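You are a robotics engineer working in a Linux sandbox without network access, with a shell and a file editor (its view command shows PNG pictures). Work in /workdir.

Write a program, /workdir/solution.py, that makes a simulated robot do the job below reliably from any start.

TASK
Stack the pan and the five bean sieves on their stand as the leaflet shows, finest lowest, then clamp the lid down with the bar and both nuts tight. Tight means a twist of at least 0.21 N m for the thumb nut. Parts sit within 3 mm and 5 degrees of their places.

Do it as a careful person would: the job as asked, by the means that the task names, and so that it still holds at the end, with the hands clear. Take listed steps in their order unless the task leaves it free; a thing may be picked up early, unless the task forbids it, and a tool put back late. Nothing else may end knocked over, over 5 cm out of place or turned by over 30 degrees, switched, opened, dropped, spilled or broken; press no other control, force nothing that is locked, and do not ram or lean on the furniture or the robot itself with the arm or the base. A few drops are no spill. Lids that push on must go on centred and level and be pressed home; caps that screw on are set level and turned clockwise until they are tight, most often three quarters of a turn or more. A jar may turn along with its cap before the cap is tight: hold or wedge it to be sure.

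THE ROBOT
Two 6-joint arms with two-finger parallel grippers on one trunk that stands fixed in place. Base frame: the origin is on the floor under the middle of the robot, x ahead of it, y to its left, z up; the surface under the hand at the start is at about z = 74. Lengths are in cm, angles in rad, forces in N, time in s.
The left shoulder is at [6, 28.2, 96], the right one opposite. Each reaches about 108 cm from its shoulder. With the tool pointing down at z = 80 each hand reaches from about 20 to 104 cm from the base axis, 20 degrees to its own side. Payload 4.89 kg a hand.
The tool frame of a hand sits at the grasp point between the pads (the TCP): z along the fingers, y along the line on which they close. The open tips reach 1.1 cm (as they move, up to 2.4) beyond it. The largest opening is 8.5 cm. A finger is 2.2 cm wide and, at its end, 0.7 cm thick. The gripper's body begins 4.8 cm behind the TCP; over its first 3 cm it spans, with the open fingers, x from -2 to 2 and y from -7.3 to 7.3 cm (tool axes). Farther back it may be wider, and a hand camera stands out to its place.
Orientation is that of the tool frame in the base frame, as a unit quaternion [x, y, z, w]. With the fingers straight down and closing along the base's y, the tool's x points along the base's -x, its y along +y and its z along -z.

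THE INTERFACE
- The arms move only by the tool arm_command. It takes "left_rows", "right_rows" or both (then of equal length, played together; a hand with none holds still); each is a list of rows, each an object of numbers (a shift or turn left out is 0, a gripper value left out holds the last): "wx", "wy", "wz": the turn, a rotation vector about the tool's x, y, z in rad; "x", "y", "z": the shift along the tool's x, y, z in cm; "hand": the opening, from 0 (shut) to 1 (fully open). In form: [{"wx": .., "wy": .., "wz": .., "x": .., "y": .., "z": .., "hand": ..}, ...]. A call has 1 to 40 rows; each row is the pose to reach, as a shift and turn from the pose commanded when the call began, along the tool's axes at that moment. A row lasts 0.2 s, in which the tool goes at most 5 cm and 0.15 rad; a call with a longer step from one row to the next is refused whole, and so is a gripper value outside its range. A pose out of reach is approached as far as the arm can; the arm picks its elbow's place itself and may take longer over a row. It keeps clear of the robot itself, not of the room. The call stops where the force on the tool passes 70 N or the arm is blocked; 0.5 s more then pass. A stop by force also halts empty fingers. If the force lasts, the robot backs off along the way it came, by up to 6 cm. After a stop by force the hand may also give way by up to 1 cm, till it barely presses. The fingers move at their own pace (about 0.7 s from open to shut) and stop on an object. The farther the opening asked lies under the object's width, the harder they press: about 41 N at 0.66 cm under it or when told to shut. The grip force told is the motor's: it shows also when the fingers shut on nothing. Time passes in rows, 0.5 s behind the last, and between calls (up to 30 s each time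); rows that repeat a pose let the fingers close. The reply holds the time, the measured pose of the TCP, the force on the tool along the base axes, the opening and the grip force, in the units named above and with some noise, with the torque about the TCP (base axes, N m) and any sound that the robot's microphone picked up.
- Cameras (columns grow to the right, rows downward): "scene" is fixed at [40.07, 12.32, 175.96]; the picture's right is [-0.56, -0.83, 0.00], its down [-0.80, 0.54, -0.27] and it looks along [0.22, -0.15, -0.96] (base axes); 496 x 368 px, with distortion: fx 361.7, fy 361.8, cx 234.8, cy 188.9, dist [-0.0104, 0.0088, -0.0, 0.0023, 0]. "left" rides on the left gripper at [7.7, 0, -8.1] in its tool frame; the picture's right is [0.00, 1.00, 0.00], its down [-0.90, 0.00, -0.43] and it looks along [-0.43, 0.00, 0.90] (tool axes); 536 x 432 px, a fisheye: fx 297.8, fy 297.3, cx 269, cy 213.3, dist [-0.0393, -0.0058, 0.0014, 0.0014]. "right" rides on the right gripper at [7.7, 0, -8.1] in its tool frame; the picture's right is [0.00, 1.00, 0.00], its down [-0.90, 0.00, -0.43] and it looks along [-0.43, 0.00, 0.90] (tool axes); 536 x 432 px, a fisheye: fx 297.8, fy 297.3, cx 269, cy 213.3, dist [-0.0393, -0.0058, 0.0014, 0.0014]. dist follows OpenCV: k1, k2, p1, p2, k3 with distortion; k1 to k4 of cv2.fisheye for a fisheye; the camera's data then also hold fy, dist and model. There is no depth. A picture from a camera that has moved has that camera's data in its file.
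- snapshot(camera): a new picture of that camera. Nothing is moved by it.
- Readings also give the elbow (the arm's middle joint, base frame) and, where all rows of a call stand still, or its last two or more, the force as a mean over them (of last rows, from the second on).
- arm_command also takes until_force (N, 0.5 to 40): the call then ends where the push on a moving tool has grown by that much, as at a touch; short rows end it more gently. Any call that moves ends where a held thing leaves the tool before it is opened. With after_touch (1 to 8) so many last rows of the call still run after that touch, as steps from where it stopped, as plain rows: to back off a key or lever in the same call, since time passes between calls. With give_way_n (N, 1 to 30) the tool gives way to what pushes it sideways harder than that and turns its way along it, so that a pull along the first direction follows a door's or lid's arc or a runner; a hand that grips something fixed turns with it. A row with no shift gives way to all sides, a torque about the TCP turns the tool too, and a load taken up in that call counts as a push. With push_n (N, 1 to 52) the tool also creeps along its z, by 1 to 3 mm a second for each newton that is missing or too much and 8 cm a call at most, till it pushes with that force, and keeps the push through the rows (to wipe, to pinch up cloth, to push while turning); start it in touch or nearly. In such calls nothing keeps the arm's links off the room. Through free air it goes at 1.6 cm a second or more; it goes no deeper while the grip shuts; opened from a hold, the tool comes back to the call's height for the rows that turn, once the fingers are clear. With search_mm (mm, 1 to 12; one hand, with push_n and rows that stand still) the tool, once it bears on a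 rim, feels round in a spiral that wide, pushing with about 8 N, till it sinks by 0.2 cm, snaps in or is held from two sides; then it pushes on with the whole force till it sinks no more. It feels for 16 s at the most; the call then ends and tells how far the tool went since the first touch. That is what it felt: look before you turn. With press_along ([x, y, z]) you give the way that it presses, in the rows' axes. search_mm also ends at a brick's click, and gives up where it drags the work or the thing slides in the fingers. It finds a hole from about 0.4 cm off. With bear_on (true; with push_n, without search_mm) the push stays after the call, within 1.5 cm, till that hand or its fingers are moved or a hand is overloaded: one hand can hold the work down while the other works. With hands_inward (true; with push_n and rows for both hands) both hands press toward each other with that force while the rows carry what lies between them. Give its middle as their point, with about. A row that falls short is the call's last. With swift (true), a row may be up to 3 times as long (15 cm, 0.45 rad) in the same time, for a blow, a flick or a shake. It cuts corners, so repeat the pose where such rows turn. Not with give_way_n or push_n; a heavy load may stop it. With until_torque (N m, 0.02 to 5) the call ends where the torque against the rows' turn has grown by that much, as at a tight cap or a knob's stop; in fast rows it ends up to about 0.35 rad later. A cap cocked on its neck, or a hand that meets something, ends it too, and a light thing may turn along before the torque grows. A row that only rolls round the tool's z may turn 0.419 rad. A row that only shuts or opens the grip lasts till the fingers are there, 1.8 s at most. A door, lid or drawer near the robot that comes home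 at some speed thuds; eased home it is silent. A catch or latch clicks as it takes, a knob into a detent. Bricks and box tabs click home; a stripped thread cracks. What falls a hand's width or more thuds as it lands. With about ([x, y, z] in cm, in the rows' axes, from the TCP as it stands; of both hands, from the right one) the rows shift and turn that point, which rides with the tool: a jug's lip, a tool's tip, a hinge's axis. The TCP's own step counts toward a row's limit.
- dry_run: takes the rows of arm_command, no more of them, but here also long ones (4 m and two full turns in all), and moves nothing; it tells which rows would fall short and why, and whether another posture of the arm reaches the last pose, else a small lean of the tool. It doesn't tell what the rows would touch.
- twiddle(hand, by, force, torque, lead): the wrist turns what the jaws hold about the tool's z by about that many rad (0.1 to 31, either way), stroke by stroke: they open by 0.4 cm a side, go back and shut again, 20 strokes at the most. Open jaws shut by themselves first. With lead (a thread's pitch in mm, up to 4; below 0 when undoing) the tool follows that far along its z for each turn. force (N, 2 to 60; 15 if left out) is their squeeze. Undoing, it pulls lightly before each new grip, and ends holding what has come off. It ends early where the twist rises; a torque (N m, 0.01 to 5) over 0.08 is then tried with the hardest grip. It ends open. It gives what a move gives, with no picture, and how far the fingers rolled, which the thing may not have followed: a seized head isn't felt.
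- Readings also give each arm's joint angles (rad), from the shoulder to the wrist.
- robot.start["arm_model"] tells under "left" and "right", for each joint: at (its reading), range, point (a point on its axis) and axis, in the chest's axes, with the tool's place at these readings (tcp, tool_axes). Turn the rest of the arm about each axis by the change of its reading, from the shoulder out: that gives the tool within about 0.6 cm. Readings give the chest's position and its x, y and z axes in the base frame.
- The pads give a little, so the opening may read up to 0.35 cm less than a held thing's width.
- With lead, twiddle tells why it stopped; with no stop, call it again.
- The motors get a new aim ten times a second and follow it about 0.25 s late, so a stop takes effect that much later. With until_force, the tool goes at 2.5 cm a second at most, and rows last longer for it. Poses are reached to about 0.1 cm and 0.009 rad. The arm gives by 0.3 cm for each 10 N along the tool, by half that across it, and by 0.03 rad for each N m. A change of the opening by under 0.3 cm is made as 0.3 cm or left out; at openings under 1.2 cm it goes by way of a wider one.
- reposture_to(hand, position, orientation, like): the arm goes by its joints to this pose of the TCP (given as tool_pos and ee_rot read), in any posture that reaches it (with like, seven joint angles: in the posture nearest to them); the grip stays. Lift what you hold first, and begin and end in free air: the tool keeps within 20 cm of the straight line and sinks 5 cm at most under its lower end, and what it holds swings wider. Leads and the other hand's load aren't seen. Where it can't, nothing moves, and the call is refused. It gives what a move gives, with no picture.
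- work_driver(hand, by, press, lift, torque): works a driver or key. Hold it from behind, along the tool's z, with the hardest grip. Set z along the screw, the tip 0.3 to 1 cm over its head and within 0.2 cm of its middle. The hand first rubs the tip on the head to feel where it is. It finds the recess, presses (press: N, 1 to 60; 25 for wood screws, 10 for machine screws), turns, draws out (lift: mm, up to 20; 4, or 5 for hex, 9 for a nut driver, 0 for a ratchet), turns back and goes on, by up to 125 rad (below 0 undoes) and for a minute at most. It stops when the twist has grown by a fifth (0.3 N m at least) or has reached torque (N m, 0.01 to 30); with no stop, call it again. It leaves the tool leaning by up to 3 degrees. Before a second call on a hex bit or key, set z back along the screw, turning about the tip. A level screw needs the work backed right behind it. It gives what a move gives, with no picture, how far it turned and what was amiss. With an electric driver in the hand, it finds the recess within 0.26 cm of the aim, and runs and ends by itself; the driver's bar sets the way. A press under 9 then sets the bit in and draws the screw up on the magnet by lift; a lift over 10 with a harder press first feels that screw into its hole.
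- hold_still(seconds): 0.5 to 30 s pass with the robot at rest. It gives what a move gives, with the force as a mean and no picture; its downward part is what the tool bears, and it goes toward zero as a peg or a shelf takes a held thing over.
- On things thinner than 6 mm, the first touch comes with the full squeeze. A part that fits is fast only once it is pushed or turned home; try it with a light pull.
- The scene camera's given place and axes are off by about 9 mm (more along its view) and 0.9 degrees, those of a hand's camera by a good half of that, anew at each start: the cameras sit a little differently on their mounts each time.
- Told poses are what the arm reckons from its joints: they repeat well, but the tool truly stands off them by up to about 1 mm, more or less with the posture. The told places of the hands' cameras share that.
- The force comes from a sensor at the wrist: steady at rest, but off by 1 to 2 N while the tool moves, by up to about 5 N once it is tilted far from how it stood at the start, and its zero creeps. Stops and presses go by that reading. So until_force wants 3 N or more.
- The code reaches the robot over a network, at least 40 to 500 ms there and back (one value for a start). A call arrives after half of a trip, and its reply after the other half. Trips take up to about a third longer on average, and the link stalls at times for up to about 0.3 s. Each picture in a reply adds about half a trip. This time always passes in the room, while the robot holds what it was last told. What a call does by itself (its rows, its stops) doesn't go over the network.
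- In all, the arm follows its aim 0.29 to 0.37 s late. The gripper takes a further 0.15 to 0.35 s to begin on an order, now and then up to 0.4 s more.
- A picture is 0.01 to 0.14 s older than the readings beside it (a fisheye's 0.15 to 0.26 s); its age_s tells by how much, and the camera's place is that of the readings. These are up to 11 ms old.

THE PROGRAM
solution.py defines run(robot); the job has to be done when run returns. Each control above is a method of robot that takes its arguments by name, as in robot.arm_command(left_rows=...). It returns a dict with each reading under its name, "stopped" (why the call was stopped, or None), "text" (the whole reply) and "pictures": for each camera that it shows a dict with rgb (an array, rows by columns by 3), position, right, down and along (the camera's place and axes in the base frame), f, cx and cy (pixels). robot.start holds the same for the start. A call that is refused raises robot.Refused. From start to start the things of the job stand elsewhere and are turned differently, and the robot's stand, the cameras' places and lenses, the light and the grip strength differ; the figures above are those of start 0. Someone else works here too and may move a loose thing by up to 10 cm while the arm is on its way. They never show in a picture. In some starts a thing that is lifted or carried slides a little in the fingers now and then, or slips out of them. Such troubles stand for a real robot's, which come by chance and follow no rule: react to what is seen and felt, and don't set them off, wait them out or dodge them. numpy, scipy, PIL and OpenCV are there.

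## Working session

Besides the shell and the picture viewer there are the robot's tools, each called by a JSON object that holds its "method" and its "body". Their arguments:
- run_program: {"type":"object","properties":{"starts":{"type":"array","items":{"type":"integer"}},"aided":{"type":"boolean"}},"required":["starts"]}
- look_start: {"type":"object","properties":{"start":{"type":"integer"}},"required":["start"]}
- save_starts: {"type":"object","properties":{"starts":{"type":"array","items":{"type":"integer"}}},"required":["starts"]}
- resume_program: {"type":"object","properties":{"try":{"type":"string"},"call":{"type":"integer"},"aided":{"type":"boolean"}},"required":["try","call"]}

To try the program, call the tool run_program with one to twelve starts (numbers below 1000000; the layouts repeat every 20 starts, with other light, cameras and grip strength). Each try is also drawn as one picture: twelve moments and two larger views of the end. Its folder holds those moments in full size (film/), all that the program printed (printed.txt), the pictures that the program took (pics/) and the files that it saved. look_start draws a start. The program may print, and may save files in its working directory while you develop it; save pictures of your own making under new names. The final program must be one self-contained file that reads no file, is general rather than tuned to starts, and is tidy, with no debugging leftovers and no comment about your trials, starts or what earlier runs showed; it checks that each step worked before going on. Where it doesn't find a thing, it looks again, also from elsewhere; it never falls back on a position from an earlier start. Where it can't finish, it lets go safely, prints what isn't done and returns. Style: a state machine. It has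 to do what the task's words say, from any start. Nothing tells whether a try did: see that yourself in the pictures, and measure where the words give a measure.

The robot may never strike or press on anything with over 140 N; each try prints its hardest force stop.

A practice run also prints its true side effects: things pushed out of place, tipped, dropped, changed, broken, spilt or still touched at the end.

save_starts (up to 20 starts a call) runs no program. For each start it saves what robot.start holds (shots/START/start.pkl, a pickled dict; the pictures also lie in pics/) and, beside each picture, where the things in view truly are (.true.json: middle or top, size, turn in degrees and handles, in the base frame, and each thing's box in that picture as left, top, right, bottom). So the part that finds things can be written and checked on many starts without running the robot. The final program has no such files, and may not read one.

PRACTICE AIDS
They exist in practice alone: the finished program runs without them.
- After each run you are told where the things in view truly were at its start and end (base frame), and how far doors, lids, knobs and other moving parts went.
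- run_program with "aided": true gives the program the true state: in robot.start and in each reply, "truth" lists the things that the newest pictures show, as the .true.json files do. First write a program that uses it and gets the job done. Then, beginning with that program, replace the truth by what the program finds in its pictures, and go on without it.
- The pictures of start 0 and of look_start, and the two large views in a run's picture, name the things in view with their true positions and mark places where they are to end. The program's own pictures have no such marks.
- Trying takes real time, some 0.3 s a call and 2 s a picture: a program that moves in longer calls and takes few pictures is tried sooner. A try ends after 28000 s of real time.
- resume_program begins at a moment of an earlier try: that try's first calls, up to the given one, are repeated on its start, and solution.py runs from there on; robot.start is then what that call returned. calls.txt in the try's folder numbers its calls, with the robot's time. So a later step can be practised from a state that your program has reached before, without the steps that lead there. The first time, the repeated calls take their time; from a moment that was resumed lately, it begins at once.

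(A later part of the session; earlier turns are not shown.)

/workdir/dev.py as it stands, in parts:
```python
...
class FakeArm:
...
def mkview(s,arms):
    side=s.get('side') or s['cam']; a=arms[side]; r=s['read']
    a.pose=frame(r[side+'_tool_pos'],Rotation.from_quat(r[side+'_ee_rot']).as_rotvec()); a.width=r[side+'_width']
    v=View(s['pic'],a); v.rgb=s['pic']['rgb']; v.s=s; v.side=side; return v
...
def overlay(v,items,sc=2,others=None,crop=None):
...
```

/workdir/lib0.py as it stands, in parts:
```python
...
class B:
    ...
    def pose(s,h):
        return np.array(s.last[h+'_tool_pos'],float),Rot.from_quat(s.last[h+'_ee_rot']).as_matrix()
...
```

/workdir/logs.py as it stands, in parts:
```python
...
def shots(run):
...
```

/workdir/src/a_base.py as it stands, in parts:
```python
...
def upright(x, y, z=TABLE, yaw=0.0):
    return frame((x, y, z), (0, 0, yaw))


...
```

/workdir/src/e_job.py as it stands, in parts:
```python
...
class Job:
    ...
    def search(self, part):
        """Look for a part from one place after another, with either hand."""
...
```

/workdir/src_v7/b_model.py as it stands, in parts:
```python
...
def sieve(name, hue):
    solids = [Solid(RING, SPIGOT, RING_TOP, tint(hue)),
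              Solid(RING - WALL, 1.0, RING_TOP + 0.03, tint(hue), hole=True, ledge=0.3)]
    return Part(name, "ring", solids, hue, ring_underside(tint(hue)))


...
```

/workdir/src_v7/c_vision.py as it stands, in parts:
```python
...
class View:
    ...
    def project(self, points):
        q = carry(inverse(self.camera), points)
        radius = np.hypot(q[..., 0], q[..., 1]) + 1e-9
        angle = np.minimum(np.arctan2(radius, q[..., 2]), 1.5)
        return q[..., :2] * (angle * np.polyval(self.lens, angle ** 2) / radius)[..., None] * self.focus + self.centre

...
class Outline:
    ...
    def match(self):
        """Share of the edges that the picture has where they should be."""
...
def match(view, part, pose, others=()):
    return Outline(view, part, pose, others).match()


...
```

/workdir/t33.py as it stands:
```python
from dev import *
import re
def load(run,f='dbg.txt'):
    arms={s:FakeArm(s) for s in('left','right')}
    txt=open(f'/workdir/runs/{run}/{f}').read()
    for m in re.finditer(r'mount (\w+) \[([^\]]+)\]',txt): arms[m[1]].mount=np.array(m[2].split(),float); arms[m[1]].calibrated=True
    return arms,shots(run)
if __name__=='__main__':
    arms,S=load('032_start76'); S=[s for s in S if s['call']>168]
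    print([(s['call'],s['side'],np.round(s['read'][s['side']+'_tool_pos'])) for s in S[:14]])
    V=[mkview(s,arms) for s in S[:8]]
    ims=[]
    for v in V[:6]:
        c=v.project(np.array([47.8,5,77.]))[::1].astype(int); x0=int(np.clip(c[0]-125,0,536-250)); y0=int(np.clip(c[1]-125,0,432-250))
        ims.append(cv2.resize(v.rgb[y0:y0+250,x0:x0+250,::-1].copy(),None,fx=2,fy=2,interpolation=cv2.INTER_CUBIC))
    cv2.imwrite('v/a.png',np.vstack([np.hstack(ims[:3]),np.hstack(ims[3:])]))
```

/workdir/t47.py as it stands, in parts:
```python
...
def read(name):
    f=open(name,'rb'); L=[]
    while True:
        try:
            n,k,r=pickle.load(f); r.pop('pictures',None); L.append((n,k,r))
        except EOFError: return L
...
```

```bash
cd /workdir; for s in 1103 1109 1118; do grep -v "propped\|rolled" runs/036_start$s/dbg.txt | grep -n "does not stay" -m1 -B14 -A2 | cut -c1-190; echo; done;  grep -v "propped" runs/036_start1110/dbg.txt | grep -n "green: the fingers" -m1 -B12 -A22 | cut -c1-190
```

```text
110-== locate green right t 386.1 call 154
111-      find green 0.64 (45.44 24.69 77.60 t 0.0 0.0 y 180.0)
112-== approach green left t 399.4 call 159
113-INVERTED green
114-      find green 0.40 None
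115-      find green 0.79 (45.49 24.69 77.60 t 0.0 0.0 y 180.0)
116-      find green 0.40 None
117-      find green 0.84 (45.54 24.71 77.60 t 0.0 0.0 y 180.0)
118-      find green 0.40 None
119-      find green 0.85 (45.49 24.67 77.60 t 0.0 0.0 y 180.0)
120-      find green 0.40 None
121-      find green 0.83 (45.53 24.67 77.60 t 0.0 0.0 y 180.0)
122-      find green 0.40 None
123-      find green 0.82 (45.51 24.67 77.60 t 0.0 0.0 y 180.0)
124:green: it does not stay where it is seen
125-== recover green left t 486.2 call 189
126-== locate green left t 492.1 call 191

166-== locate green left t 562.4 call 249
167-      find green 0.69 (45.54 12.67 77.60 t 0.0 0.0 y 180.0)
168-== approach green left t 567.3 call 252
169-INVERTED green
170-      find green 0.40 None
171-      find green 0.74 (45.52 12.66 77.60 t 0.0 0.0 y 180.0)
172-      find green 0.40 None
173-      find green 0.72 (45.49 12.66 77.60 t 0.0 0.0 y 180.0)
174-      find green 0.40 None
175-      find green 0.74 (45.51 12.67 77.60 t 0.0 0.0 y 180.0)
176-      find green 0.40 None
177-      find green 0.72 (45.51 12.66 77.60 t 0.0 0.0 y 180.0)
178-      find green 0.40 None
179-      find green 0.76 (45.52 12.68 77.60 t 0.0 0.0 y 180.0)
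180:green: it does not stay where it is seen
181-== recover green left t 641.2 call 282
182-== locate green left t 645.8 call 284

131-== locate green left t 465.9 call 195
132-      find green 0.48 (49.48 -31.75 77.60 t 0.0 0.0 y 180.0)
133-== approach green right t 474.3 call 199
134-INVERTED green
135-      find green 0.40 None
136-      find green 0.54 (49.43 -31.77 77.60 t 0.0 0.0 y 180.0)
137-      find green 0.40 None
138-      find green 0.56 (49.46 -31.78 77.60 t 0.0 0.0 y 180.0)
139-      find green 0.40 None
140-      find green 0.56 (49.48 -31.79 77.60 t 0.0 0.0 y 180.0)
141-      find green 0.40 None
142-      find green 0.52 (49.48 -31.76 77.60 t 0.0 0.0 y 180.0)
143-      find green 0.40 None
144-      find green 0.54 (49.46 -31.74 77.60 t 0.0 0.0 y 180.0)
145:green: it does not stay where it is seen
146-== recover green right t 593.1 call 239
147-== locate green right t 598.3 call 241

115-== take green right t 330.4 call 157
116-      grip 0.52 [-1.17 -0.43  1.84] (50.63 -42.52 78.08 t -0.4 -28.4 y 90.1)
117-== _turn2 green right t 336.8 call 160
118-   [164 t=350.4 stopped in row 12 (right hand): the force on the tool changed by as much as was asked; the]
119-      laid (57.73 11.80 79.90 t 25.1 42.8 y 60.4) (57.80 11.80 79.80 t 24.8 43.0 y 60.0) 0.52 [0.2 1.9 0.1]
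120-TRUTH green [([63.2, 11.1, 79.3], 90)] [63.4 11.2 79.3] 90
121-== approach green right t 356.2 call 168
122-        rolled (63.20 10.79 74.00 t 0.0 0.0 y -122.3) (63.25 10.88 74.00 t 0.0 -0.0 y -120.0) 0.85 0.60
123-      find green 0.63 (64.38 12.65 79.35 t -30.6 -48.4 y -122.3)
124-      grasp left (61.35 16.84 79.80 t -26.5 -42.0 y -122.3) cost 7.2 moved 0.20 gap 9.71 _turn2 (62.80 15.68 79.53 t 28.6 -0.0 y 180.0)
125-== take green left t 367.9 call 172
126-      grip 0.0 [-0.84  0.25  1.05] (61.41 16.87 79.81 t -26.7 -41.8 y -122.3)
127:green: the fingers did not close on it
128-== recover green left t 376.5 call 175
129-== locate green left t 381.5 call 178
130-        rolled (61.73 12.36 74.00 t 0.0 0.0 y -132.8) (63.20 10.79 74.00 t 0.0 -0.0 y -122.3) 1.00 0.14
131-      find green 0.40 None
132-        rolled (60.35 11.40 74.00 t 0.0 0.0 y -117.1) (63.20 10.79 74.00 t 0.0 -0.0 y -122.3) 1.00 0.12
133-      find green 0.40 None
134-        rolled (68.66 8.71 74.00 t 0.0 0.0 y -121.6) (63.20 10.79 74.00 t 0.0 -0.0 y -122.3) 1.00 0.13
135-      find green 0.40 None
136-        rolled (69.97 6.51 74.00 t 0.0 0.0 y -122.3) (63.20 10.79 74.00 t 0.0 -0.0 y -122.3) 0.00 0.00
137-      find green 0.40 None
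138-        rolled (65.30 10.32 74.00 t 0.0 0.0 y -122.1) (63.20 10.79 74.00 t 0.0 -0.0 y -122.3) 1.00 0.21
139-      find green 0.40 None
140-        rolled (61.28 11.18 74.00 t 0.0 0.0 y -126.5) (63.20 10.79 74.00 t 0.0 -0.0 y -122.3) 0.65 0.41
141-      find green 0.40 None
142-        rolled (66.28 11.00 74.00 t 0.0 0.0 y -119.5) (63.20 10.79 74.00 t 0.0 -0.0 y -122.3) 0.95 0.21
143-      find green 0.40 None
144-        rolled (70.08 7.88 74.00 t 0.0 0.0 y -127.7) (63.20 10.79 74.00 t 0.0 -0.0 y -122.3) 1.00 0.12
145-      find green 0.40 None
146-        rolled (64.91 9.05 74.00 t 0.0 0.0 y -118.6) (63.20 10.79 74.00 t 0.0 -0.0 y -122.3) 0.93 0.13
147-      find green 0.40 None
148-        rolled (71.54 6.49 74.00 t 0.0 0.0 y -121.5) (63.20 10.79 74.00 t 0.0 -0.0 y -122.3) 0.40 0.12
149-      find green 0.40 None
```

```bash
cd /workdir; cat src/c_vision.py | sed -n 1,430p
```

```text
# ---------------------------------------------------------------- seeing

class View:
    """A picture from a hand's fisheye camera, with its colours taken relative to the table's."""

    def __init__(self, picture, arm):
        self.arm, self.hand = arm, arm.pose.copy()
        axes = Rotation.from_matrix(np.column_stack([picture["right"], picture["down"], picture["along"]]))
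        self.told = frame(picture["position"], axes.as_rotvec())
        self.focus = np.array([picture["f"], picture["fy"]])
        self.centre = np.array([picture["cx"], picture["cy"]])
        self.lens = np.r_[np.ravel(picture["dist"])[3::-1], 1.0]
        self.fingers = [(self.hand @ place, solid) for place, solid in hand_solids(arm.width)]
        pixels = picture["rgb"][:260:3, 40:-40:3].reshape(-1, 3).astype(float)
        level = pixels.mean(1)
        plain = (np.ptp(pixels, axis=1) < 0.35 * level) & (level > np.percentile(level, 35)) & (pixels.max(1) < 250)
        self.white = np.median(pixels[plain if plain.any() else slice(None)], axis=0)
        self.image = (picture["rgb"] / self.white).astype(np.float32)

    @property
    def camera(self):
        return self.told @ frame(self.arm.mount[:3], self.arm.mount[3:])

    def project(self, points):
        q = carry(inverse(self.camera), points)
        radius = np.hypot(q[..., 0], q[..., 1]) + 1e-9
        angle = np.minimum(np.arctan2(radius, q[..., 2]), 1.5)
        return q[..., :2] * (angle * np.polyval(self.lens, angle ** 2) / radius)[..., None] * self.focus + self.centre

    def shows(self, points, others=()):
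        """Which points are in the picture and hidden neither by the fingers nor by the other parts."""
        pixels, eye = self.project(points), self.camera[:3, 3]
        seen = np.all((pixels > 3) & (pixels < np.array(self.image.shape[1::-1]) - 4), 1)
        seen &= np.linalg.norm((pixels - self.centre) / self.focus, axis=1) < 0.95
        for pose, solid in self.fingers + [(part.pose, solid) for part in others for solid in part.solids]:
            if not solid.hole:
                back = inverse(pose)
                seen &= ~solid.hides(carry(back, eye), carry(back, points + 0.4 * unit(eye - points)), 0.12)
        return seen

    def sample(self, pixels):
        pixels = pixels.astype(np.float32)
        return cv2.remap(self.image, pixels[..., 0], pixels[..., 1], cv2.INTER_CUBIC, borderMode=cv2.BORDER_REPLICATE)


class Outline:
    """The edges that a part at a supposed pose has in one view, and the contrast across each of them."""

    STEP = 0.5

    def __init__(self, view, part, pose, others=(), reach=0.0):
        self.view, self.part, self.pose = view, part, pose
        points, along, outward, tone = part.edges(carry(inverse(pose), view.camera[:3, 3]))
        seen = view.shows(carry(pose, points), others)
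        self.count, self.share = int(seen.sum()), seen.mean()
        if self.count < 8:
            self.count = 0
            return
        self.points, tone = carry(pose, points[seen]), tone[seen]
        self.pixels = view.project(self.points)
        slope = np.stack([view.project(self.points + 0.01 * axis) - self.pixels for axis in np.eye(3)], -1) / 0.01
        along = unit(np.einsum("nij,nj->ni", slope, along[seen] @ pose[:3, :3].T))
        self.normal = along[:, ::-1] * (1, -1)
        self.normal *= np.sign(np.einsum("ni,nij,nj->n", self.normal, slope, outward[seen] @ pose[:3, :3].T))[:, None]
        self.gain = np.einsum("ni,nij->nj", self.normal, slope)
        self.half = int((reach * np.linalg.norm(self.gain, axis=1).max() + 4) / self.STEP)
        across = np.arange(-self.half - 1, self.half + 2) * self.STEP
        line = self.pixels[:, None] + self.normal[:, None] * across[:, None]
        self.colours = sum(view.sample(line + k * along[:, None]) for k in (-1, 0, 1)) / 3
        fall = self.colours[:, :-2] - self.colours[:, 2:]
        self.contrast = np.where(tone.any(1)[:, None], np.maximum(np.einsum("nkc,nc->nk", fall, tone), 0),
                                 np.linalg.norm(fall, axis=2) / np.sqrt(3))

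    def motion(self, pose):
        """Pixels by which each edge moves per shift and turn of the given frame, along its own axes."""
        return np.hstack([self.gain @ pose[:3, :3], np.cross(self.points - pose[:3, 3], self.gain) @ pose[:3, :3]])

    def score(self, moves):
        """How much contrast the edges meet after each of several moves (edges by moves, in pixels)."""
        index = np.clip(np.rint(moves / self.STEP).astype(int) + self.half, 0, 2 * self.half)
        return np.take_along_axis(self.contrast / (self.contrast + 0.05), index, 1).sum(0)

    def offsets(self, window):
        """How far off the picture has each edge, in pixels, and how strong it is there."""
        c, rows = self.contrast, np.arange(self.count)
        across = (np.arange(c.shape[1]) - self.half) * self.STEP
        peak = np.zeros_like(c)
        peak[:, 1:-1] = c[:, 1:-1] * ((c[:, 1:-1] >= c[:, :-2]) & (c[:, 1:-1] > c[:, 2:]))
        peak *= (np.abs(across) <= window) / (1 + (across / window) ** 2)
        best = np.clip(peak.argmax(1), 1, c.shape[1] - 2)
        before, top, after = c[rows, best - 1], c[rows, best], c[rows, best + 1]
        between = np.clip(0.5 * (before - after) / np.minimum(before - 2 * top + after, -1e-6), -0.5, 0.5)
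        return across[best] + between * self.STEP, top * (peak.max(1) > 0)

    def weights(self, window):
        offsets, strength = self.offsets(window)
        return offsets, strength ** 2 / (strength ** 2 + 0.07 ** 2) / (1 + (offsets / (0.35 * window)) ** 2)

    def match(self):
        """Share of the edges that the picture has where they should be."""
        if not self.count:
            return 0.0
        offsets, strength = self.offsets(2.5)
        limit = max(1.0, 0.07 * np.median(np.linalg.norm(self.gain, axis=1)))
        return np.mean((strength > 0.03) & (np.abs(offsets) < limit))


def moved(pose, twist):
    return pose @ frame(twist[:3], twist[3:])


def outlines(views, part, pose, others, reach=0.0):
    return [line for line in (Outline(view, part, pose, others, reach) for view in views) if line.count]


def slide(views, part, pose, others, reach):
    """The pose, moved level by up to `reach` to where the part's edges meet most contrast."""
    lines = outlines(views, part, pose, others, 1.5 * reach)
    steps = np.linspace(-reach, reach, 15)
    turns = [0.0] if part.round else np.linspace(-reach, reach, 9) / 14
    twists = np.array([(x, y, 0, 0, 0, turn) for x in steps for y in steps for turn in turns])
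    if not lines:
        return pose
    return moved(pose, twists[np.argmax(sum(line.score(line.motion(pose) @ twists.T) for line in lines))])


def settle(views, part, pose, others, freedom, windows=(2.5, 2.0, 1.5, 1.5)):
    """Least squares on the edges; `freedom` is how far each shift and turn may be expected to go."""
    freedom, total = np.asarray(freedom, float), np.zeros(6)
    for window in windows:
        normal, right = np.eye(6), -total / (freedom + 1e-9)
        for line in outlines(views, part, pose, others):
            offsets, weights = line.weights(window)
            motion = line.motion(pose) * freedom
            normal += 0.3 * motion.T @ (motion * weights[:, None])
            right += 0.3 * motion.T @ (offsets * weights)
        twist = np.linalg.solve(normal, right) * freedom
        pose, total = moved(pose, twist), total + twist
    return pose


def level_freedom(part):
    return np.array([2, 2, 0, 0, 0, 0 if part.round else 0.2])


def fit(views, part, pose, others=(), reach=0.6):
    """The pose of a part that stands level near the given pose."""
    while reach > 0.15:
        pose, reach = slide(views, part, pose, others, reach), reach / 2.5
    return settle(views, part, pose, others, level_freedom(part))


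def calibrate(arm, views, parts, others):
    """Find how the camera really sits on the hand, from several views of the same parts.

    Returns the poses of the parts as this arm sees them.
    """
    poses = [part.pose for part in parts]
    own = {(i, view): fit([view], part, part.pose, others(part), 1.2) for i, part in enumerate(parts) for view in views}
    spread = np.r_[0.5, 0.5, 0.7, 0.012, 0.012, 0.012, np.concatenate([level_freedom(part) for part in parts]), 0.5]
    for window in (3, 3, 3, 2.5, 2, 1.5, 1.5, 1.5):
        normal, right = np.eye(len(spread)), np.zeros(len(spread))
        right[:6] = -arm.mount / spread[:6]
        for i, part in enumerate(parts):
            for view in views:
                line = Outline(view, part, own.get((i, view), poses[i]), others(part))
                if line.share < 0.4 or not line.count or (window < 3 and line.match() < 0.4):
                    continue
                offsets, weights = line.weights(window)
                if own:
                    there = carry(poses[i] @ inverse(line.pose), line.points)
                    gap = np.sum((line.points - there) * line.gain, 1)
                    offsets, weights = offsets + gap, weights * (line.match() > 0.4) / (1 + np.mean(gap ** 2) / 25)
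                motion = np.zeros((line.count, len(spread)))
                motion[:, :6] = -line.motion(view.camera)
                motion[:, 6 * i + 6:6 * i + 12] = line.motion(poses[i])
                motion[:, -1] = 1
                motion *= spread
                normal += 0.1 * motion.T @ (motion * weights[:, None])
                right += 0.1 * motion.T @ (offsets * weights)
        step = np.linalg.solve(normal, right) * spread
        arm.mount = arm.mount + step[:6]
        poses = [moved(pose, twist) for pose, twist in zip(poses, step[6:-1].reshape(-1, 6))]
        own = {}
    return poses


def ramp(value, none, full):
    return np.clip((value - none) / (full - none), 0, 1)


def blurred(image, size):
    return cv2.GaussianBlur(image, (0, 0), size)


class Plan:
    """A view redrawn as a map of the level at some height, for finding parts by colour and form."""

    CELL, MARGIN = 0.3, 12.0

    def __init__(self, view, height, area, others=()):
        xs, ys = (np.arange(low - self.MARGIN, high + self.MARGIN, self.CELL) for low, high in area)
        self.points = np.stack([*np.meshgrid(xs, ys), np.full((len(ys), len(xs)), height)], -1)
        coarse = self.points[1::3, 1::3]
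        shown = view.shows(coarse.reshape(-1, 3), others).reshape(coarse.shape[:2]).astype(np.float32)
        self.shown = (cv2.resize(shown, (len(xs), len(ys))) > 0.9).astype(np.float32)
        self.image = np.maximum(view.sample(view.project(self.points)), 1e-3)
        self.hue, self.vivid, self.light = cv2.split(cv2.cvtColor(self.image, cv2.COLOR_RGB2HSV))
        reach = np.arange(-40, 41) * self.CELL
        self.x, self.y = np.meshgrid(reach, reach)

    def coloured(self, hue, vivid=0.3, spread=11):
        off = np.abs((self.hue - hue + 180) % 360 - 180)
        return ramp(off, spread + 3, spread - 3) * ramp(self.vivid, 0.65 * vivid, vivid)

    def plain(self):
        return ramp(self.vivid, 0.25, 0.15) * ramp(self.light, 0.45, 0.6)

    def black(self):
        return ramp(self.light, 0.45, 0.33) * ramp(self.vivid, 0.4, 0.3)

    def mean(self, values, zone, least=0.5):
        """The mean over a zone laid round each cell, zero where too little of the zone is seen."""
        rows, columns = (np.flatnonzero(zone.any(axis)) for axis in (1, 0))
        zone = zone[rows[0]:rows[-1] + 1, columns[0]:columns[-1] + 1].astype(np.float32) / zone.sum()
        total, seen = (cv2.filter2D(a, -1, zone, borderType=cv2.BORDER_CONSTANT)
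                       for a in (np.float32(values) * self.shown, self.shown))
        return total / np.maximum(seen, least)

    def band(self, inner, outer):
        radius = np.hypot(self.x, self.y)
        return (radius >= inner) & (radius <= outer)

    def oblong(self, half, yaw):
        c, s = np.cos(yaw), np.sin(yaw)
        return (np.abs(c * self.x + s * self.y) <= half[0]) & (np.abs(c * self.y - s * self.x) <= half[1])

    def roundness(self, radii):
        """How much of a circle's edge runs round each cell."""
        smooth = blurred(np.log(self.light), 0.7)
        down, right = (g * cv2.erode(self.shown, np.ones((5, 5))) for g in np.gradient(smooth))
        total = np.zeros_like(smooth)
        for c, s, _ in direction(np.arange(16) * np.pi / 16):
            across, along = np.abs(right * c + down * s), np.abs(down * c - right * s)
            edge = np.float32(np.maximum(across - 2 * along, 0) / (across + 0.02))
            for side in (-1, 1):
                total += np.max([np.roll(edge, np.rint(side * r * np.array([s, c]) / self.CELL).astype(int), (0, 1))
                                 for r in radii], axis=0)
        return total / 32

    def likeness(self, part):
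        """For each cell, how like the part it looks there, and at which yaw."""
        if not part.round:
            half = part.solids[0].half
            body = self.black() if part.kind == "bar" else self.coloured(210, 0.1, 25) * ramp(self.vivid, 0.35, 0.25)
            yaws = np.arange(0, np.pi, 0.1 if part.kind == "bar" else 0.16)
            scores = np.array([self.mean(body, self.oblong(half, yaw), 0.7) -
                               self.mean(body, self.oblong(half + 2, yaw) & ~self.oblong(half + 0.6, yaw))
                               for yaw in yaws])
            return scores.max(0), yaws[scores.argmax(0)]
        if part.kind == "nut":
            shine = ramp(self.light / np.maximum(blurred(self.light, 8), 1e-3), 1.12, 1.3)
            body = np.maximum(self.coloured(BRASS, 0.35), shine)
            score = self.mean(body, self.band(0.5, 1.4), 0.8) - 1.5 * self.mean(body, self.band(2.3, 3.0))
        elif part.kind == "lid":
            score = self.mean(self.black(), self.band(0, 0.7), 0.8) * self.mean(self.plain(), self.band(2.2, 4.2)) ** 3
        elif part.hue is None:
            floor, knob = self.mean(self.plain(), self.band(0, 5.0)), self.mean(self.black(), self.band(0, 3))
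            score = 1.5 * self.roundness((RING - WALL, RING)) * floor ** 4 * (1 - 15 * knob)
        else:
            body = self.coloured(part.hue, 0.27, 11 if part.hue < 90 else 18)
            score = (1.3 * self.mean(body, self.band(4.6, 5.6)) - self.mean(body, self.band(0, 2.5))
                     - self.mean(body, self.band(7.5, 8.5)))
        return score, 0 * score

    def candidates(self, part, count=3, least=0.3):
        score, yaws = self.likeness(part)
        edge = int(self.MARGIN / self.CELL)
        score = score[edge:-edge, edge:-edge].copy()
        points, yaws = self.points[edge:-edge, edge:-edge], yaws[edge:-edge, edge:-edge]
        found = []
        while len(found) < count and score.max() > least:
            best = np.unravel_index(score.argmax(), score.shape)
            found.append((score[best], upright(*points[best][:2], TABLE, yaws[best])))
            score[np.linalg.norm(points - points[best], axis=-1) < max(part.solids[0].half)] = 0
        return found


def sightings(view, part, area, others=()):
    """Where a part like this stands on the table within the area, as (certainty, pose)."""
    height = TABLE + {"ring": 2.4 if part.hue is not None else 3.6, "lid": 2.3}.get(part.kind, 1.2)
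    found = []
    for likeness, pose in Plan(view, height, area, others).candidates(part):
        pose = fit([view], part, pose, others, 0.6 if part.kind == "nut" else 1.2)
        loose = settle([view], part, pose, others, level_freedom(part) + (0, 0, 0.7, 0, 0, 0))
        line = Outline(view, part, pose if view.arm.calibrated else loose, others)
        free = all(other.solids[0].distance(carry(inverse(other.pose), pose[None, :3, 3] + UP))[0]
                   > min(part.solids[0].half) - 1 for other in others)
        if line.share > 0.45 and line.match() > 0.5 and free:
            found.append((min(likeness, 0.8) * line.match() * line.share ** 0.5, pose @ part.lie))
    return found


def agreement(views, part, pose, others):
    """How well the views bear a pose out, or None if they hardly show the place."""
    lines = [line for line in outlines(views, part, pose, others) if line.share > 0.3]
    return np.average([line.match() for line in lines], weights=[line.count for line in lines]) if lines else None


def proof(view, part, pose, others):
    """How well a view shows a part on the stack. A sieve's rim is like the lid's, so the black knob has to show too."""
    if part.kind == "lid":
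        knob = part.solids[-1]
        top = carry(pose, 0.6 * knob.rim + knob.high * UP)
        if np.percentile(view.sample(view.project(top[None])), 80) > 0.35:
            return 0.0
    return agreement([view], part, pose, others) or 0.0


def match(view, part, pose, others=()):
    return Outline(view, part, pose, others).match()


def best_of(view, part, trials, others, reach):
    """The best pose, free to tilt and rise, that can be reached from several trial poses."""
    trials = [slide([view], part, trial, others, reach) for trial in trials]
    trials.sort(key=lambda trial: -match(view, part, trial, others))
    freedom = (0.5, 0.5, 0.5, 0.1, 0.1, 0 if part.round else 0.03)
    poses = [settle([view], part, trial, others, freedom, (4, 3, 2, 1.5, 1.5)) for trial in trials[:3]]
    return max(poses, key=lambda pose: match(view, part, pose, others))


def propped(view, part, area, others):
    """Where a fallen sieve, pan or lid lies partly or wholly on other things, as (certainty, pose)."""
    eye, height = view.camera[:3, 3], TABLE + 4.5
    leans = [np.zeros(3), *(tilt * way for tilt in (0.2, 0.4, 0.6) for way in direction(np.arange(8) * np.pi / 4))]
    guesses = [(0.4, [part.pose])] if part.pose is not None and part.pose[2, 3] < height else []
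    for likeness, seen in Plan(view, height, area).candidates(part, 2, 0.2):
        ray, trials = (np.r_[seen[:2, 3], height] - eye) / (height - eye[2]), []
        for lean in leans:
            about = backed(frame(turn=lean), part.middle)
            rise = -carry(about, part.solids[0].rim)[:, 2].min()
            trials += [shifted(about, eye + ray * (base + rise - eye[2])) for base in (TABLE, TABLE + PLATE)]
        guesses.append((likeness, trials))
    found = []
    for likeness, trials in guesses:
        pose = best_of(view, part, trials, others, 1.0)
        line = Outline(view, part, pose, others)
        level = any(tilt_of(flat) < 0.07 and flat[2, 3] < TABLE + 0.8 for flat in (pose, pose @ part.over))
        another = any(np.linalg.norm((pose - other.pose)[:3, 3]) < 1.5 for other in others)
        print('        propped %.2f' % likeness, fmt(pose), '%.2f %.2f' % (line.share, line.match()))  # dbg
        if line.share > 0.45 and line.match() > 0.6 and not (level or another):
            found.append((min(likeness + 0.2, 0.8) * line.match() * line.share ** 0.5, pose @ part.lie))
    return found


def clearest(lines):
    return max(lines, key=lambda line: line.count * (line.match() - 0.25))


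def rolled(view, part, others):
    """Where a sieve or pan that was stood on its side is now, as (certainty, pose)."""
    model, trials = wheel(part), [part.footing() @ frame((0, roll, 0)) for roll in range(-10, 11, 2)]
    line = clearest([Outline(view, model, fit([view], model, trial, others, 1.2), others) for trial in trials])
    print('        rolled', fmt(line.pose), fmt(part.footing()), '%.2f %.2f' % (line.share, line.match()))  # dbg
    return [(0.8 * line.match(), line.pose @ model.lie)] if line.share > 0.4 and line.match() > 0.5 else []


def way_up(view, place, others):
    """How a nut lies near a place: the outline that finds the most edges there, and the nut's pose by it."""
    part = fallen_nut()
    ways = [(part, 0.0), (part.lying(part.over), 0.0), *((part.lying(part.side), k * np.pi / 8) for k in range(16))]
    line = clearest([Outline(view, way, fit([view], way, upright(*place, yaw), others), others) for way, yaw in ways])
    print('        way up', fmt(line.pose), '%.2f %.2f' % (line.share, line.match()))  # dbg
    return line, line.pose @ line.part.lie


def toppled(view, part, area, others):
    """Where a fallen nut lies on the table or on the stand's plate, any way up, as (certainty, pose)."""
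    found = []
    for base in (TABLE, TABLE + PLATE):
        for likeness, seen in Plan(view, base + 1.2, area, others).candidates(part, 2, 0.25):
            place = np.r_[seen[:2, 3], base]
            if (gap_to(place[None] - 0.1 * UP, others) < 0) != (base > TABLE):
                continue
            line, pose = way_up(view, place, others)
            if line.share > 0.5 and line.match() > 0.55:
                found.append((min(likeness + 0.2, 0.8) * line.match() * line.share ** 0.5, pose))
    return found


def fallen_sightings(view, part, area, others):
    """Where a part may lie after a fall, as (certainty, pose); at any one place only the best fits count."""
    if part.kind == "nut":
        return toppled(view, part, area, others)
    found = []
    for way in [part, part.lying(part.over)] if part.underside else [part]:
        found += sightings(view, way, area, others) + (propped(view, way, area, others) if part.round else [])
    fits = [(match(view, part, pose, others), pose) for _, pose in found]
    found = [entry for entry, (share, pose) in zip(found, fits)
             if share > max(other for other, rival in fits if apart(pose, rival) < RING) - 0.1]
    on_side = part.underside and part.pose is not None and abs(part.pose[2, 2]) < 0.5
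    return found + (rolled(view, part, others) if on_side else [])


def in_hand(view, part, expected):
    """Where a held part lies in the tool's frame, or None if it is not seen there."""
    def slipped(sink, angle=0.0):
        pads = frame((0, 0, 1.5))
        return view.hand @ pads @ frame(sink * UP, (0, angle, 0)) @ inverse(pads) @ expected

    firm = settle([view], part, slide([view], part, slipped(0), (), 0.3), (),
                  (0.3, 0.3, 0.02, 0.003, 0.003, 0 if part.round else 0.03))
    loose = best_of(view, part, [slipped(sink) for sink in (0, 0.3, 0.6, 0.9, 1.2)], (), 0.4)
    if match(view, part, loose) < 0.75:
        trials = [slipped(sink, angle) for sink in (0, 0.4, 0.8) for angle in np.arange(-0.42, 0.43, 0.07)]
        loose = best_of(view, part, [loose, *trials], (), 0.7)
    gain, change = match(view, part, loose) - match(view, part, firm), inverse(firm) @ loose
    clear = part.kind != "nut" and (change[2, 3] < -0.15 or tilt_of(change) > 0.03)
    pose = loose if gain > (0.02 if clear else 0.12) else firm
    print('      in hand', part.name, fmt(inverse(view.hand) @ firm), '%.2f' % match(view, part, firm), '| loose', fmt(inverse(view.hand) @ loose), '%.2f' % match(view, part, loose), 'LOOSE' if pose is loose else '')  # dbg
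    return inverse(view.hand) @ pose if match(view, part, pose) > 0.45 else None


def fmt(pose):  # dbg
    return '(%.2f %.2f %.2f t %.1f %.1f y %.1f)' % (*pose[:3, 3], *np.degrees(pose[:2, 2]), np.degrees(yaw_of(pose)))  # dbg
```

```bash
cd /workdir; grep -n "INVERTED green" -A12 runs/036_start1103/dbg.txt | cut -c1-150; grep -n "INVERTED green" -A8 runs/036_start1109/dbg.txt | cut -c1-150;  grep -n "INVERTED green" -A8 runs/036_start1118/dbg.txt | cut -c1-150; cat logs.py; sed -n 20,60p dev.py; cat t45.py | head -40
```

```text
141:INVERTED green
142-        propped 0.40 (45.41 24.73 77.64 t -0.0 0.0 y 180.0) 1.00 0.47
143-        propped 0.61 (46.08 23.53 75.19 t -7.2 7.2 y 0.5) 1.00 0.21
144-        propped 0.37 (41.75 15.22 76.53 t -0.0 -32.4 y -0.0) 0.37 0.07
145-        propped 0.61 (45.41 24.74 74.03 t 0.0 -0.1 y 0.0) 1.00 0.46
146-        propped 0.37 (43.07 13.84 76.78 t -32.3 0.0 y 0.0) 0.44 0.08
147-      find green 0.40 None
148-        propped 0.40 (45.48 24.68 77.57 t 1.2 0.3 y 180.0) 1.00 0.91
149-        propped 0.51 (45.91 24.72 75.00 t -10.2 -0.5 y 0.0) 1.00 0.57
150-        propped 0.51 (45.55 24.70 73.98 t -1.1 -0.3 y -0.0) 1.00 0.91
151-      find green 0.79 (45.49 24.69 77.60 t 0.0 0.0 y 180.0)
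152-        propped 0.40 (45.42 24.73 77.64 t 0.0 -0.0 y 180.0) 1.00 0.46
153-        propped 0.62 (46.09 23.20 75.14 t 7.3 8.2 y -0.5) 1.00 0.17
240:INVERTED green
241-        propped 0.40 (45.54 12.72 77.58 t -0.0 0.0 y -180.0) 1.00 0.47
242-        propped 0.62 (45.64 13.52 75.07 t -2.0 -10.0 y -0.4) 1.00 0.21
243-        propped 0.36 (37.89 3.66 76.98 t -22.9 22.8 y 5.5) 0.40 0.07
244-        propped 0.62 (45.54 12.72 73.98 t -0.0 -0.1 y 0.0) 1.00 0.47
245-        propped 0.36 (37.57 4.56 77.02 t -8.0 8.0 y 0.6) 0.43 0.09
246-      find green 0.40 None
247-        propped 0.40 (45.51 12.67 77.59 t 1.0 -0.1 y 180.0) 1.00 0.93
248-        propped 0.46 (45.49 12.68 75.91 t 0.9 0.1 y -0.0) 1.00 0.55
176:INVERTED green
177-        propped 0.40 (49.26 -31.49 77.58 t -0.0 0.0 y 180.0) 1.00 0.45
178-        propped 0.63 (49.19 -31.00 73.92 t 0.1 -0.1 y 0.0) 1.00 0.19
179-        propped 0.40 (43.42 -22.01 76.79 t -32.2 -0.3 y 0.0) 0.41 0.10
180-        propped 0.63 (49.26 -31.49 73.97 t 0.0 -0.0 y -0.0) 1.00 0.45
181-        propped 0.40 (40.97 -23.55 77.19 t 22.9 22.8 y -5.5) 0.40 0.08
182-      find green 0.40 None
183-        propped 0.40 (49.43 -31.77 77.55 t 1.5 -0.1 y -180.0) 1.00 0.85
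184-        propped 0.37 (49.84 -31.77 74.99 t -11.3 0.4 y -0.0) 1.00 0.53
import pickle,numpy as np
def read(run):
    out=[]
    with open(f'/workdir/runs/{run}/log.pkl','rb') as f:
        while True:
            try: out.append(pickle.load(f))
            except EOFError: return out
def shots(run):
    "list of dict(side,pic,read,truth,call)"
    last={}; out=[]
    for i,(n,k,r) in enumerate(read(run)):
        if 'left_tool_pos' in r or 'right_tool_pos' in r: last={**last,**{a:b for a,b in r.items() if a not in('pictures','truth')}}
        if n=='snapshot':
            t=r.get('truth'); t=t['things'] if isinstance(t,dict) else t
            out.append(dict(side=k['camera'],pic=r['pictures'][k['camera']],read=last,truth=t,call=i))
    return out
        elif 'clamp bar' in n: p=bar()
        elif 'thumb nut' in n: p=nut('nut')
        if p: p.pose=upright(*t['centre'][:2],t['foot_top_z'][0],np.radians(t['yaw'])); p.true=p.pose.copy(); out.append(p)
    return out
def alltruth(S):
    T={}
    for s in S:
        for t in s['truth'] or []: T.setdefault((t['name'],round(t['centre'][0]),round(t['centre'][1])),t)
    return list(T.values())
def overlay(v,items,sc=2,others=None,crop=None):
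    im=cv2.resize(v.rgb[...,::-1].copy(),None,fx=sc,fy=sc,interpolation=cv2.INTER_CUBIC)
    for part,pose in items:
        l=Outline(v,part,pose,[p for p in (others or []) if p is not part])
        if not l.count: continue
        o,f=l.offsets(2.5)
        for u,g in zip(l.pixels,(f>.03)&(abs(o)<1)):
            cv2.circle(im,tuple(np.round(((u+.5)*sc-.5)*16).astype(int)),14,(0,255,0) if g else (255,0,255),-1,cv2.LINE_AA,4)
    if crop: im=im[crop[1]*sc:crop[3]*sc,crop[0]*sc:crop[2]*sc]
    return im
RUNS=['007_start%d'%i for i in(1,2,3,7,10,12,15,16)]

def old(run,idx,arms): return [mkview(pickle.load(open('/workdir/runs/%s/snap_%03d.pkl'%(run,i),'rb')),arms) for i in idx]
def case(e):
    a=FakeArm(e['shot']['side']); a.mount=e['mount']; a.calibrated=True
    return mkview(e['shot'],{a.side:a}),mkparts(e['others']),np.array(e['t']['centre'])
from t6 import *
def one(i):
    rng=np.random.default_rng(i); out=[]
    for k in range(4):
        J=setup(i)
        for p in [J.stand]+J.order: p.pose=p.pose@upright(*rng.normal(0,.2,2),0,rng.normal(0,.01))
        for p in J.layers: J.placed.append(p)
        J.put_stand(J.stand.pose); o=''
        for p in J.order[7:]:
            c,a,g,rel,er=J.choose(p)
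            o+=' inf' if np.isinf(c) else ' %s%.0f/g%.1f'%('D' if rel is not None else '',c,min(9,J.clearance(a,g,p,p.pose)))
            J.placed.append(p); J.put_stand(J.stand.pose)
        out.append(o)
    return '%2d'%i+' |'.join(out)
if __name__=='__main__':
    for s in Pool(2).map(one,list(map(int,sys.argv[1:])) or range(20)): print(s)
```

```bash
cd /workdir; cat > t52.py <<'E'
from dev import *
import re
ims=[]
for run,lo,xy in (('036_start1103',160,(45.41,24.73)),('036_start1109',253,(45.54,12.72)),('036_start1118',200,(49.26,-31.49))):
    txt=open('runs/%s/dbg.txt'%run).read(); arms={}
    for side in('left','right'):
        a=FakeArm(side); a.calibrated=True; a.mount=np.array(re.search(r'mount %s \[([^\]]*)\]'%side,txt)[1].split(),float); arms[side]=a
    s=[s for s in shots(run) if s['call']>=lo][0]; v=mkview(s,arms)
    p=sieve('green',124); pose=upright(*xy)@p.over
    print(s['call'],match(v,p,pose))
    u=v.project(pose[:3,3]).astype(int)
    im=overlay(v,[(p,pose)],2); ims.append(im[:800,100:1000])
cv2.imwrite('v/g1.png',cv2.resize(np.hstack(ims),None,fx=.7,fy=.7,interpolation=cv2.INTER_AREA))
E
python3 t52.py
```

```text
162 0.4523809523809524
255 0.4596774193548387
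203 0.448
```

View /workdir/v/g1.png

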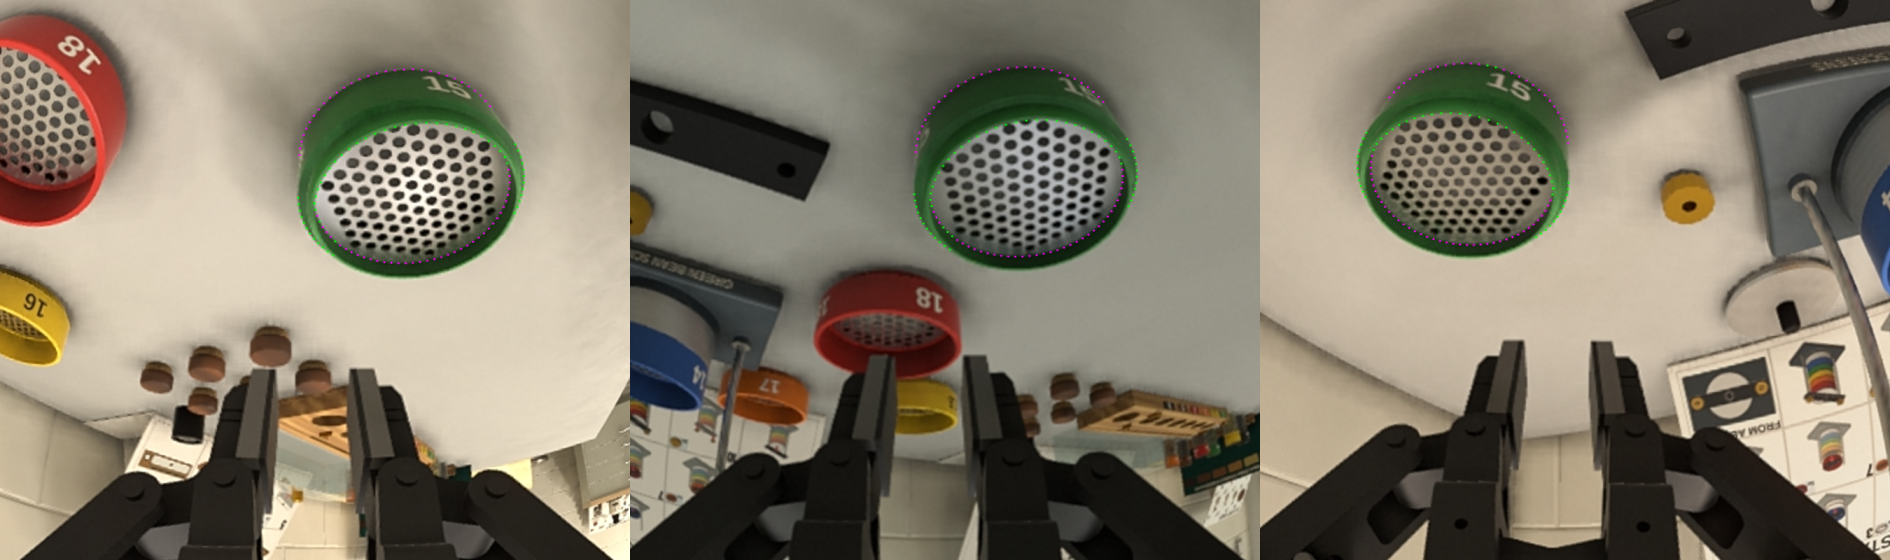

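```bash
cd /workdir; cat t41.py; echo ----; cat t42.py; echo ----; cat t43.py; echo ---; cat t44.py; tail -5 o41b.txt o42b.txt
```

```text
from dev import *
import io,contextlib
W=pickle.load(open('wheels.pkl','rb')); ims=[]
YAW={0:-120,1:30,2:30,3:30,4:-58,5:-58,6:-58,7:-58,8:60,9:60,10:60,11:-120,12:-120,13:60,14:55,15:55,16:-120,17:60,18:-60,19:-60,20:-60,21:90,22:-90}
for i,(r,d,mount,fing,n,pose,O,c) in enumerate(W):
    v=View.__new__(View); v.__dict__.update(d); v.arm=FakeArm(v.side); v.arm.mount=mount; v.arm.calibrated=True
    v.fingers=[(f,s[1]) for f,s in zip(fing,hand_solids(2.05 if v.hand[2,3]<95 else 8.5))]
    p=pan() if n=='pan' else sieve(n,SIEVES[n]); O=mkparts(O); m=wheel(p)
    y=np.radians(YAW[i]); p.pose=upright(*(c[:2]+.4*direction(y)[:2]+np.random.randn(2)*.4),74,y)@p.side
    b=io.StringIO()
    with contextlib.redirect_stdout(b): f=rolled(v,p,O)
    print(i,n,v.hand[2,3].round(),b.getvalue().strip()[-10:],[('%.2f'%e[0],(carry(e[1],1.8*UP)-c).round(2)) for e in f])
    if v.hand[2,3]<95 and i in (2,9,11,14,17,19,22,0) and f:
        q=v.project(c).astype(int); x0=int(np.clip(q[0]-110,0,536-220)); y0=int(np.clip(q[1]-110,0,432-220))
        ims.append(overlay(v,[(m,f[0][1]@inverse(m.lie))],2,None,crop=(x0,y0,x0+220,y0+220)))
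ims+=[0*ims[0]]*8; cv2.imwrite('v/a.png',np.vstack([np.hstack(ims[:4]),np.hstack(ims[4:8])]))
----
# fallen rings: is the way up read right?
from t33 import *
from t16 import parts_of
import sys,io,contextlib,gc
from multiprocessing import Pool
def work(run):
    f='dbg.txt' if os.path.exists(f'runs/{run}/dbg.txt') else 'printed.txt'
    arms,S=load(run,f); out=[]; seen={}; first={}
    for s in S:
        if s['side']=='scene' or not s['truth']: continue
        P=parts_of(s['truth'])
        for p in P:
            if p.kind!='ring': continue
            c=np.array(p.t['centre']); first.setdefault(p.name,c)
            if s['call']<40 or c[2]>79 or (np.linalg.norm(c-first[p.name])<1 and p.t['tilt']<5): continue
            st=[q for q in P if q.kind=='stand']
            if st and np.linalg.norm(c[:2]-st[0].pose[:2,3])<1: continue
            v=mkview(s,arms); d=np.linalg.norm(c-v.camera[:3,3])
            O=[q for q in P if q is not p and q.t['tilt']<5 and q.t['centre'][2]<95]
            if v.arm.width<1.9 or d>46 or v.hand[2,3]<84 or not v.shows(c[None]+UP,O)[0]: continue
            l=seen.setdefault((p.name,p.t['tilt']//5,round(c[0]),round(c[1])),[])
            if len(l)>=3 or any(np.linalg.norm(v.hand[:3,3]-e)<6 for e in l) or 60<p.t['tilt']<120: continue
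            l.append(v.hand[:3,3]); p.pose=None; t0=time.time()
            with contextlib.redirect_stdout(io.StringIO()): F=fallen_sightings(v,p,((c[0]-12,c[0]+12),(c[1]-12,c[1]+12)),O)
            p.pose=p.true; F.sort(key=lambda e:-e[0])
            if not F: res='NONE'
            else:
                ce,pose=F[0]; err=np.linalg.norm(carry(pose,1.8*UP)-c); tl=np.degrees(tilt_of(pose))
                res='%s %.2f err %.1f tilt %.0f'%('ok' if err<0.8 and abs(tl-p.t['tilt'])<6 else 'WRONG',ce,err,tl)
            out.append('%s c%d %s t%d d%.0f: %s %.0fs'%(run,s['call'],p.name,p.t['tilt'],d,res,time.time()-t0))
    del S; gc.collect()
    return out
if __name__=='__main__':
    for run in sys.argv[1:]: print('\n'.join(work(run)),flush=True)
----
from t33 import *
from t16 import parts_of
import sys,io,contextlib,gc
for run,calls in (('028_start1040',{204:'blue',48:'pan'}),('028_start1043',{159:'yellow'}),('028_start1053',{54:'pan',57:'pan'}),('028_start1051',{54:'pan',57:'pan',63:'pan'}),('033_start1104',{82:'pan',85:'pan'}),('033_start1101',{68:'pan',71:'pan',81:'pan',160:'blue'})):
    arms,S=load(run,'dbg.txt' if os.path.exists(f'runs/{run}/dbg.txt') else 'printed.txt')
    for s in S:
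        if s['call'] in calls:
            P=parts_of(s['truth']); p=[p for p in P if p.name==calls[s['call']]][0]; c=np.array(p.t['centre']); v=mkview(s,arms); O=[q for q in P if q is not p and q.t['tilt']<5 and q.t['centre'][2]<95]; p.pose=None
            area=((c[0]-12,c[0]+12),(c[1]-12,c[1]+12)); o=''
            for way in (p,p.lying(p.over)):
                for fn in (sightings,propped):
                    with contextlib.redirect_stdout(io.StringIO()): F=fn(v,way,area,O)
                    o+=' | '+' '.join('c%.2f m%.2f t%.0f'%(ce,match(v,p,q,O),np.degrees(tilt_of(q))) for ce,q in F)
            print(run,s['call'],p.name,c,'t%d d%.0f'%(p.t['tilt'],np.linalg.norm(c-v.camera[:3,3])),o)
    del S; gc.collect()
---
# fallen rings: is the way up read right?
from t33 import *
from t16 import parts_of
import sys,io,contextlib,gc
from multiprocessing import Pool
def work(run):
    f='dbg.txt' if os.path.exists(f'runs/{run}/dbg.txt') else 'printed.txt'
    arms,S=load(run,f); out=[]; seen={}; first={}
    for s in S:
        if s['side']=='scene' or not s['truth']: continue
        P=parts_of(s['truth'])
        for p in P:
            if p.kind!='ring': continue
            c=np.array(p.t['centre']); first.setdefault(p.name,c)
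            if s['call']<30 or c[2]>79: continue
            st=[q for q in P if q.kind=='stand']
            if st and np.linalg.norm(c[:2]-st[0].pose[:2,3])<1: continue
            v=mkview(s,arms); d=np.linalg.norm(c-v.camera[:3,3])
            O=[q for q in P if q is not p and q.t['tilt']<5 and q.t['centre'][2]<95]
            if v.arm.width<1.9 or d>24 or v.hand[2,3]<84 or not v.shows(c[None]+UP,O)[0]: continue
            l=seen.setdefault((p.name,p.t['tilt']//5,round(c[0]),round(c[1])),[])
            if len(l)>=3 or any(np.linalg.norm(v.hand[:3,3]-e)<6 for e in l) or 60<p.t['tilt']<120: continue
            l.append(v.hand[:3,3]); p.pose=None; t0=time.time()
            with contextlib.redirect_stdout(io.StringIO()): F=fallen_sightings(v,p,((c[0]-12,c[0]+12),(c[1]-12,c[1]+12)),O)
            p.pose=p.true; F.sort(key=lambda e:-e[0])
            if not F: res='NONE'
            else:
                ce,pose=F[0]; err=np.linalg.norm(carry(pose,1.8*UP)-c); tl=np.degrees(tilt_of(pose))
                res='%s %.2f err %.1f tilt %.0f'%('ok' if err<0.8 and abs(tl-p.t['tilt'])<6 else 'WRONG',ce,err,tl)
            out.append('%s c%d %s t%d d%.0f: %s %.0fs'%(run,s['call'],p.name,p.t['tilt'],d,res,time.time()-t0))
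    del S; gc.collect()
    return out
if __name__=='__main__':
    for run in sys.argv[1:]: print('\n'.join(work(run)),flush=True)tail: option used in invalid context -- 5
```

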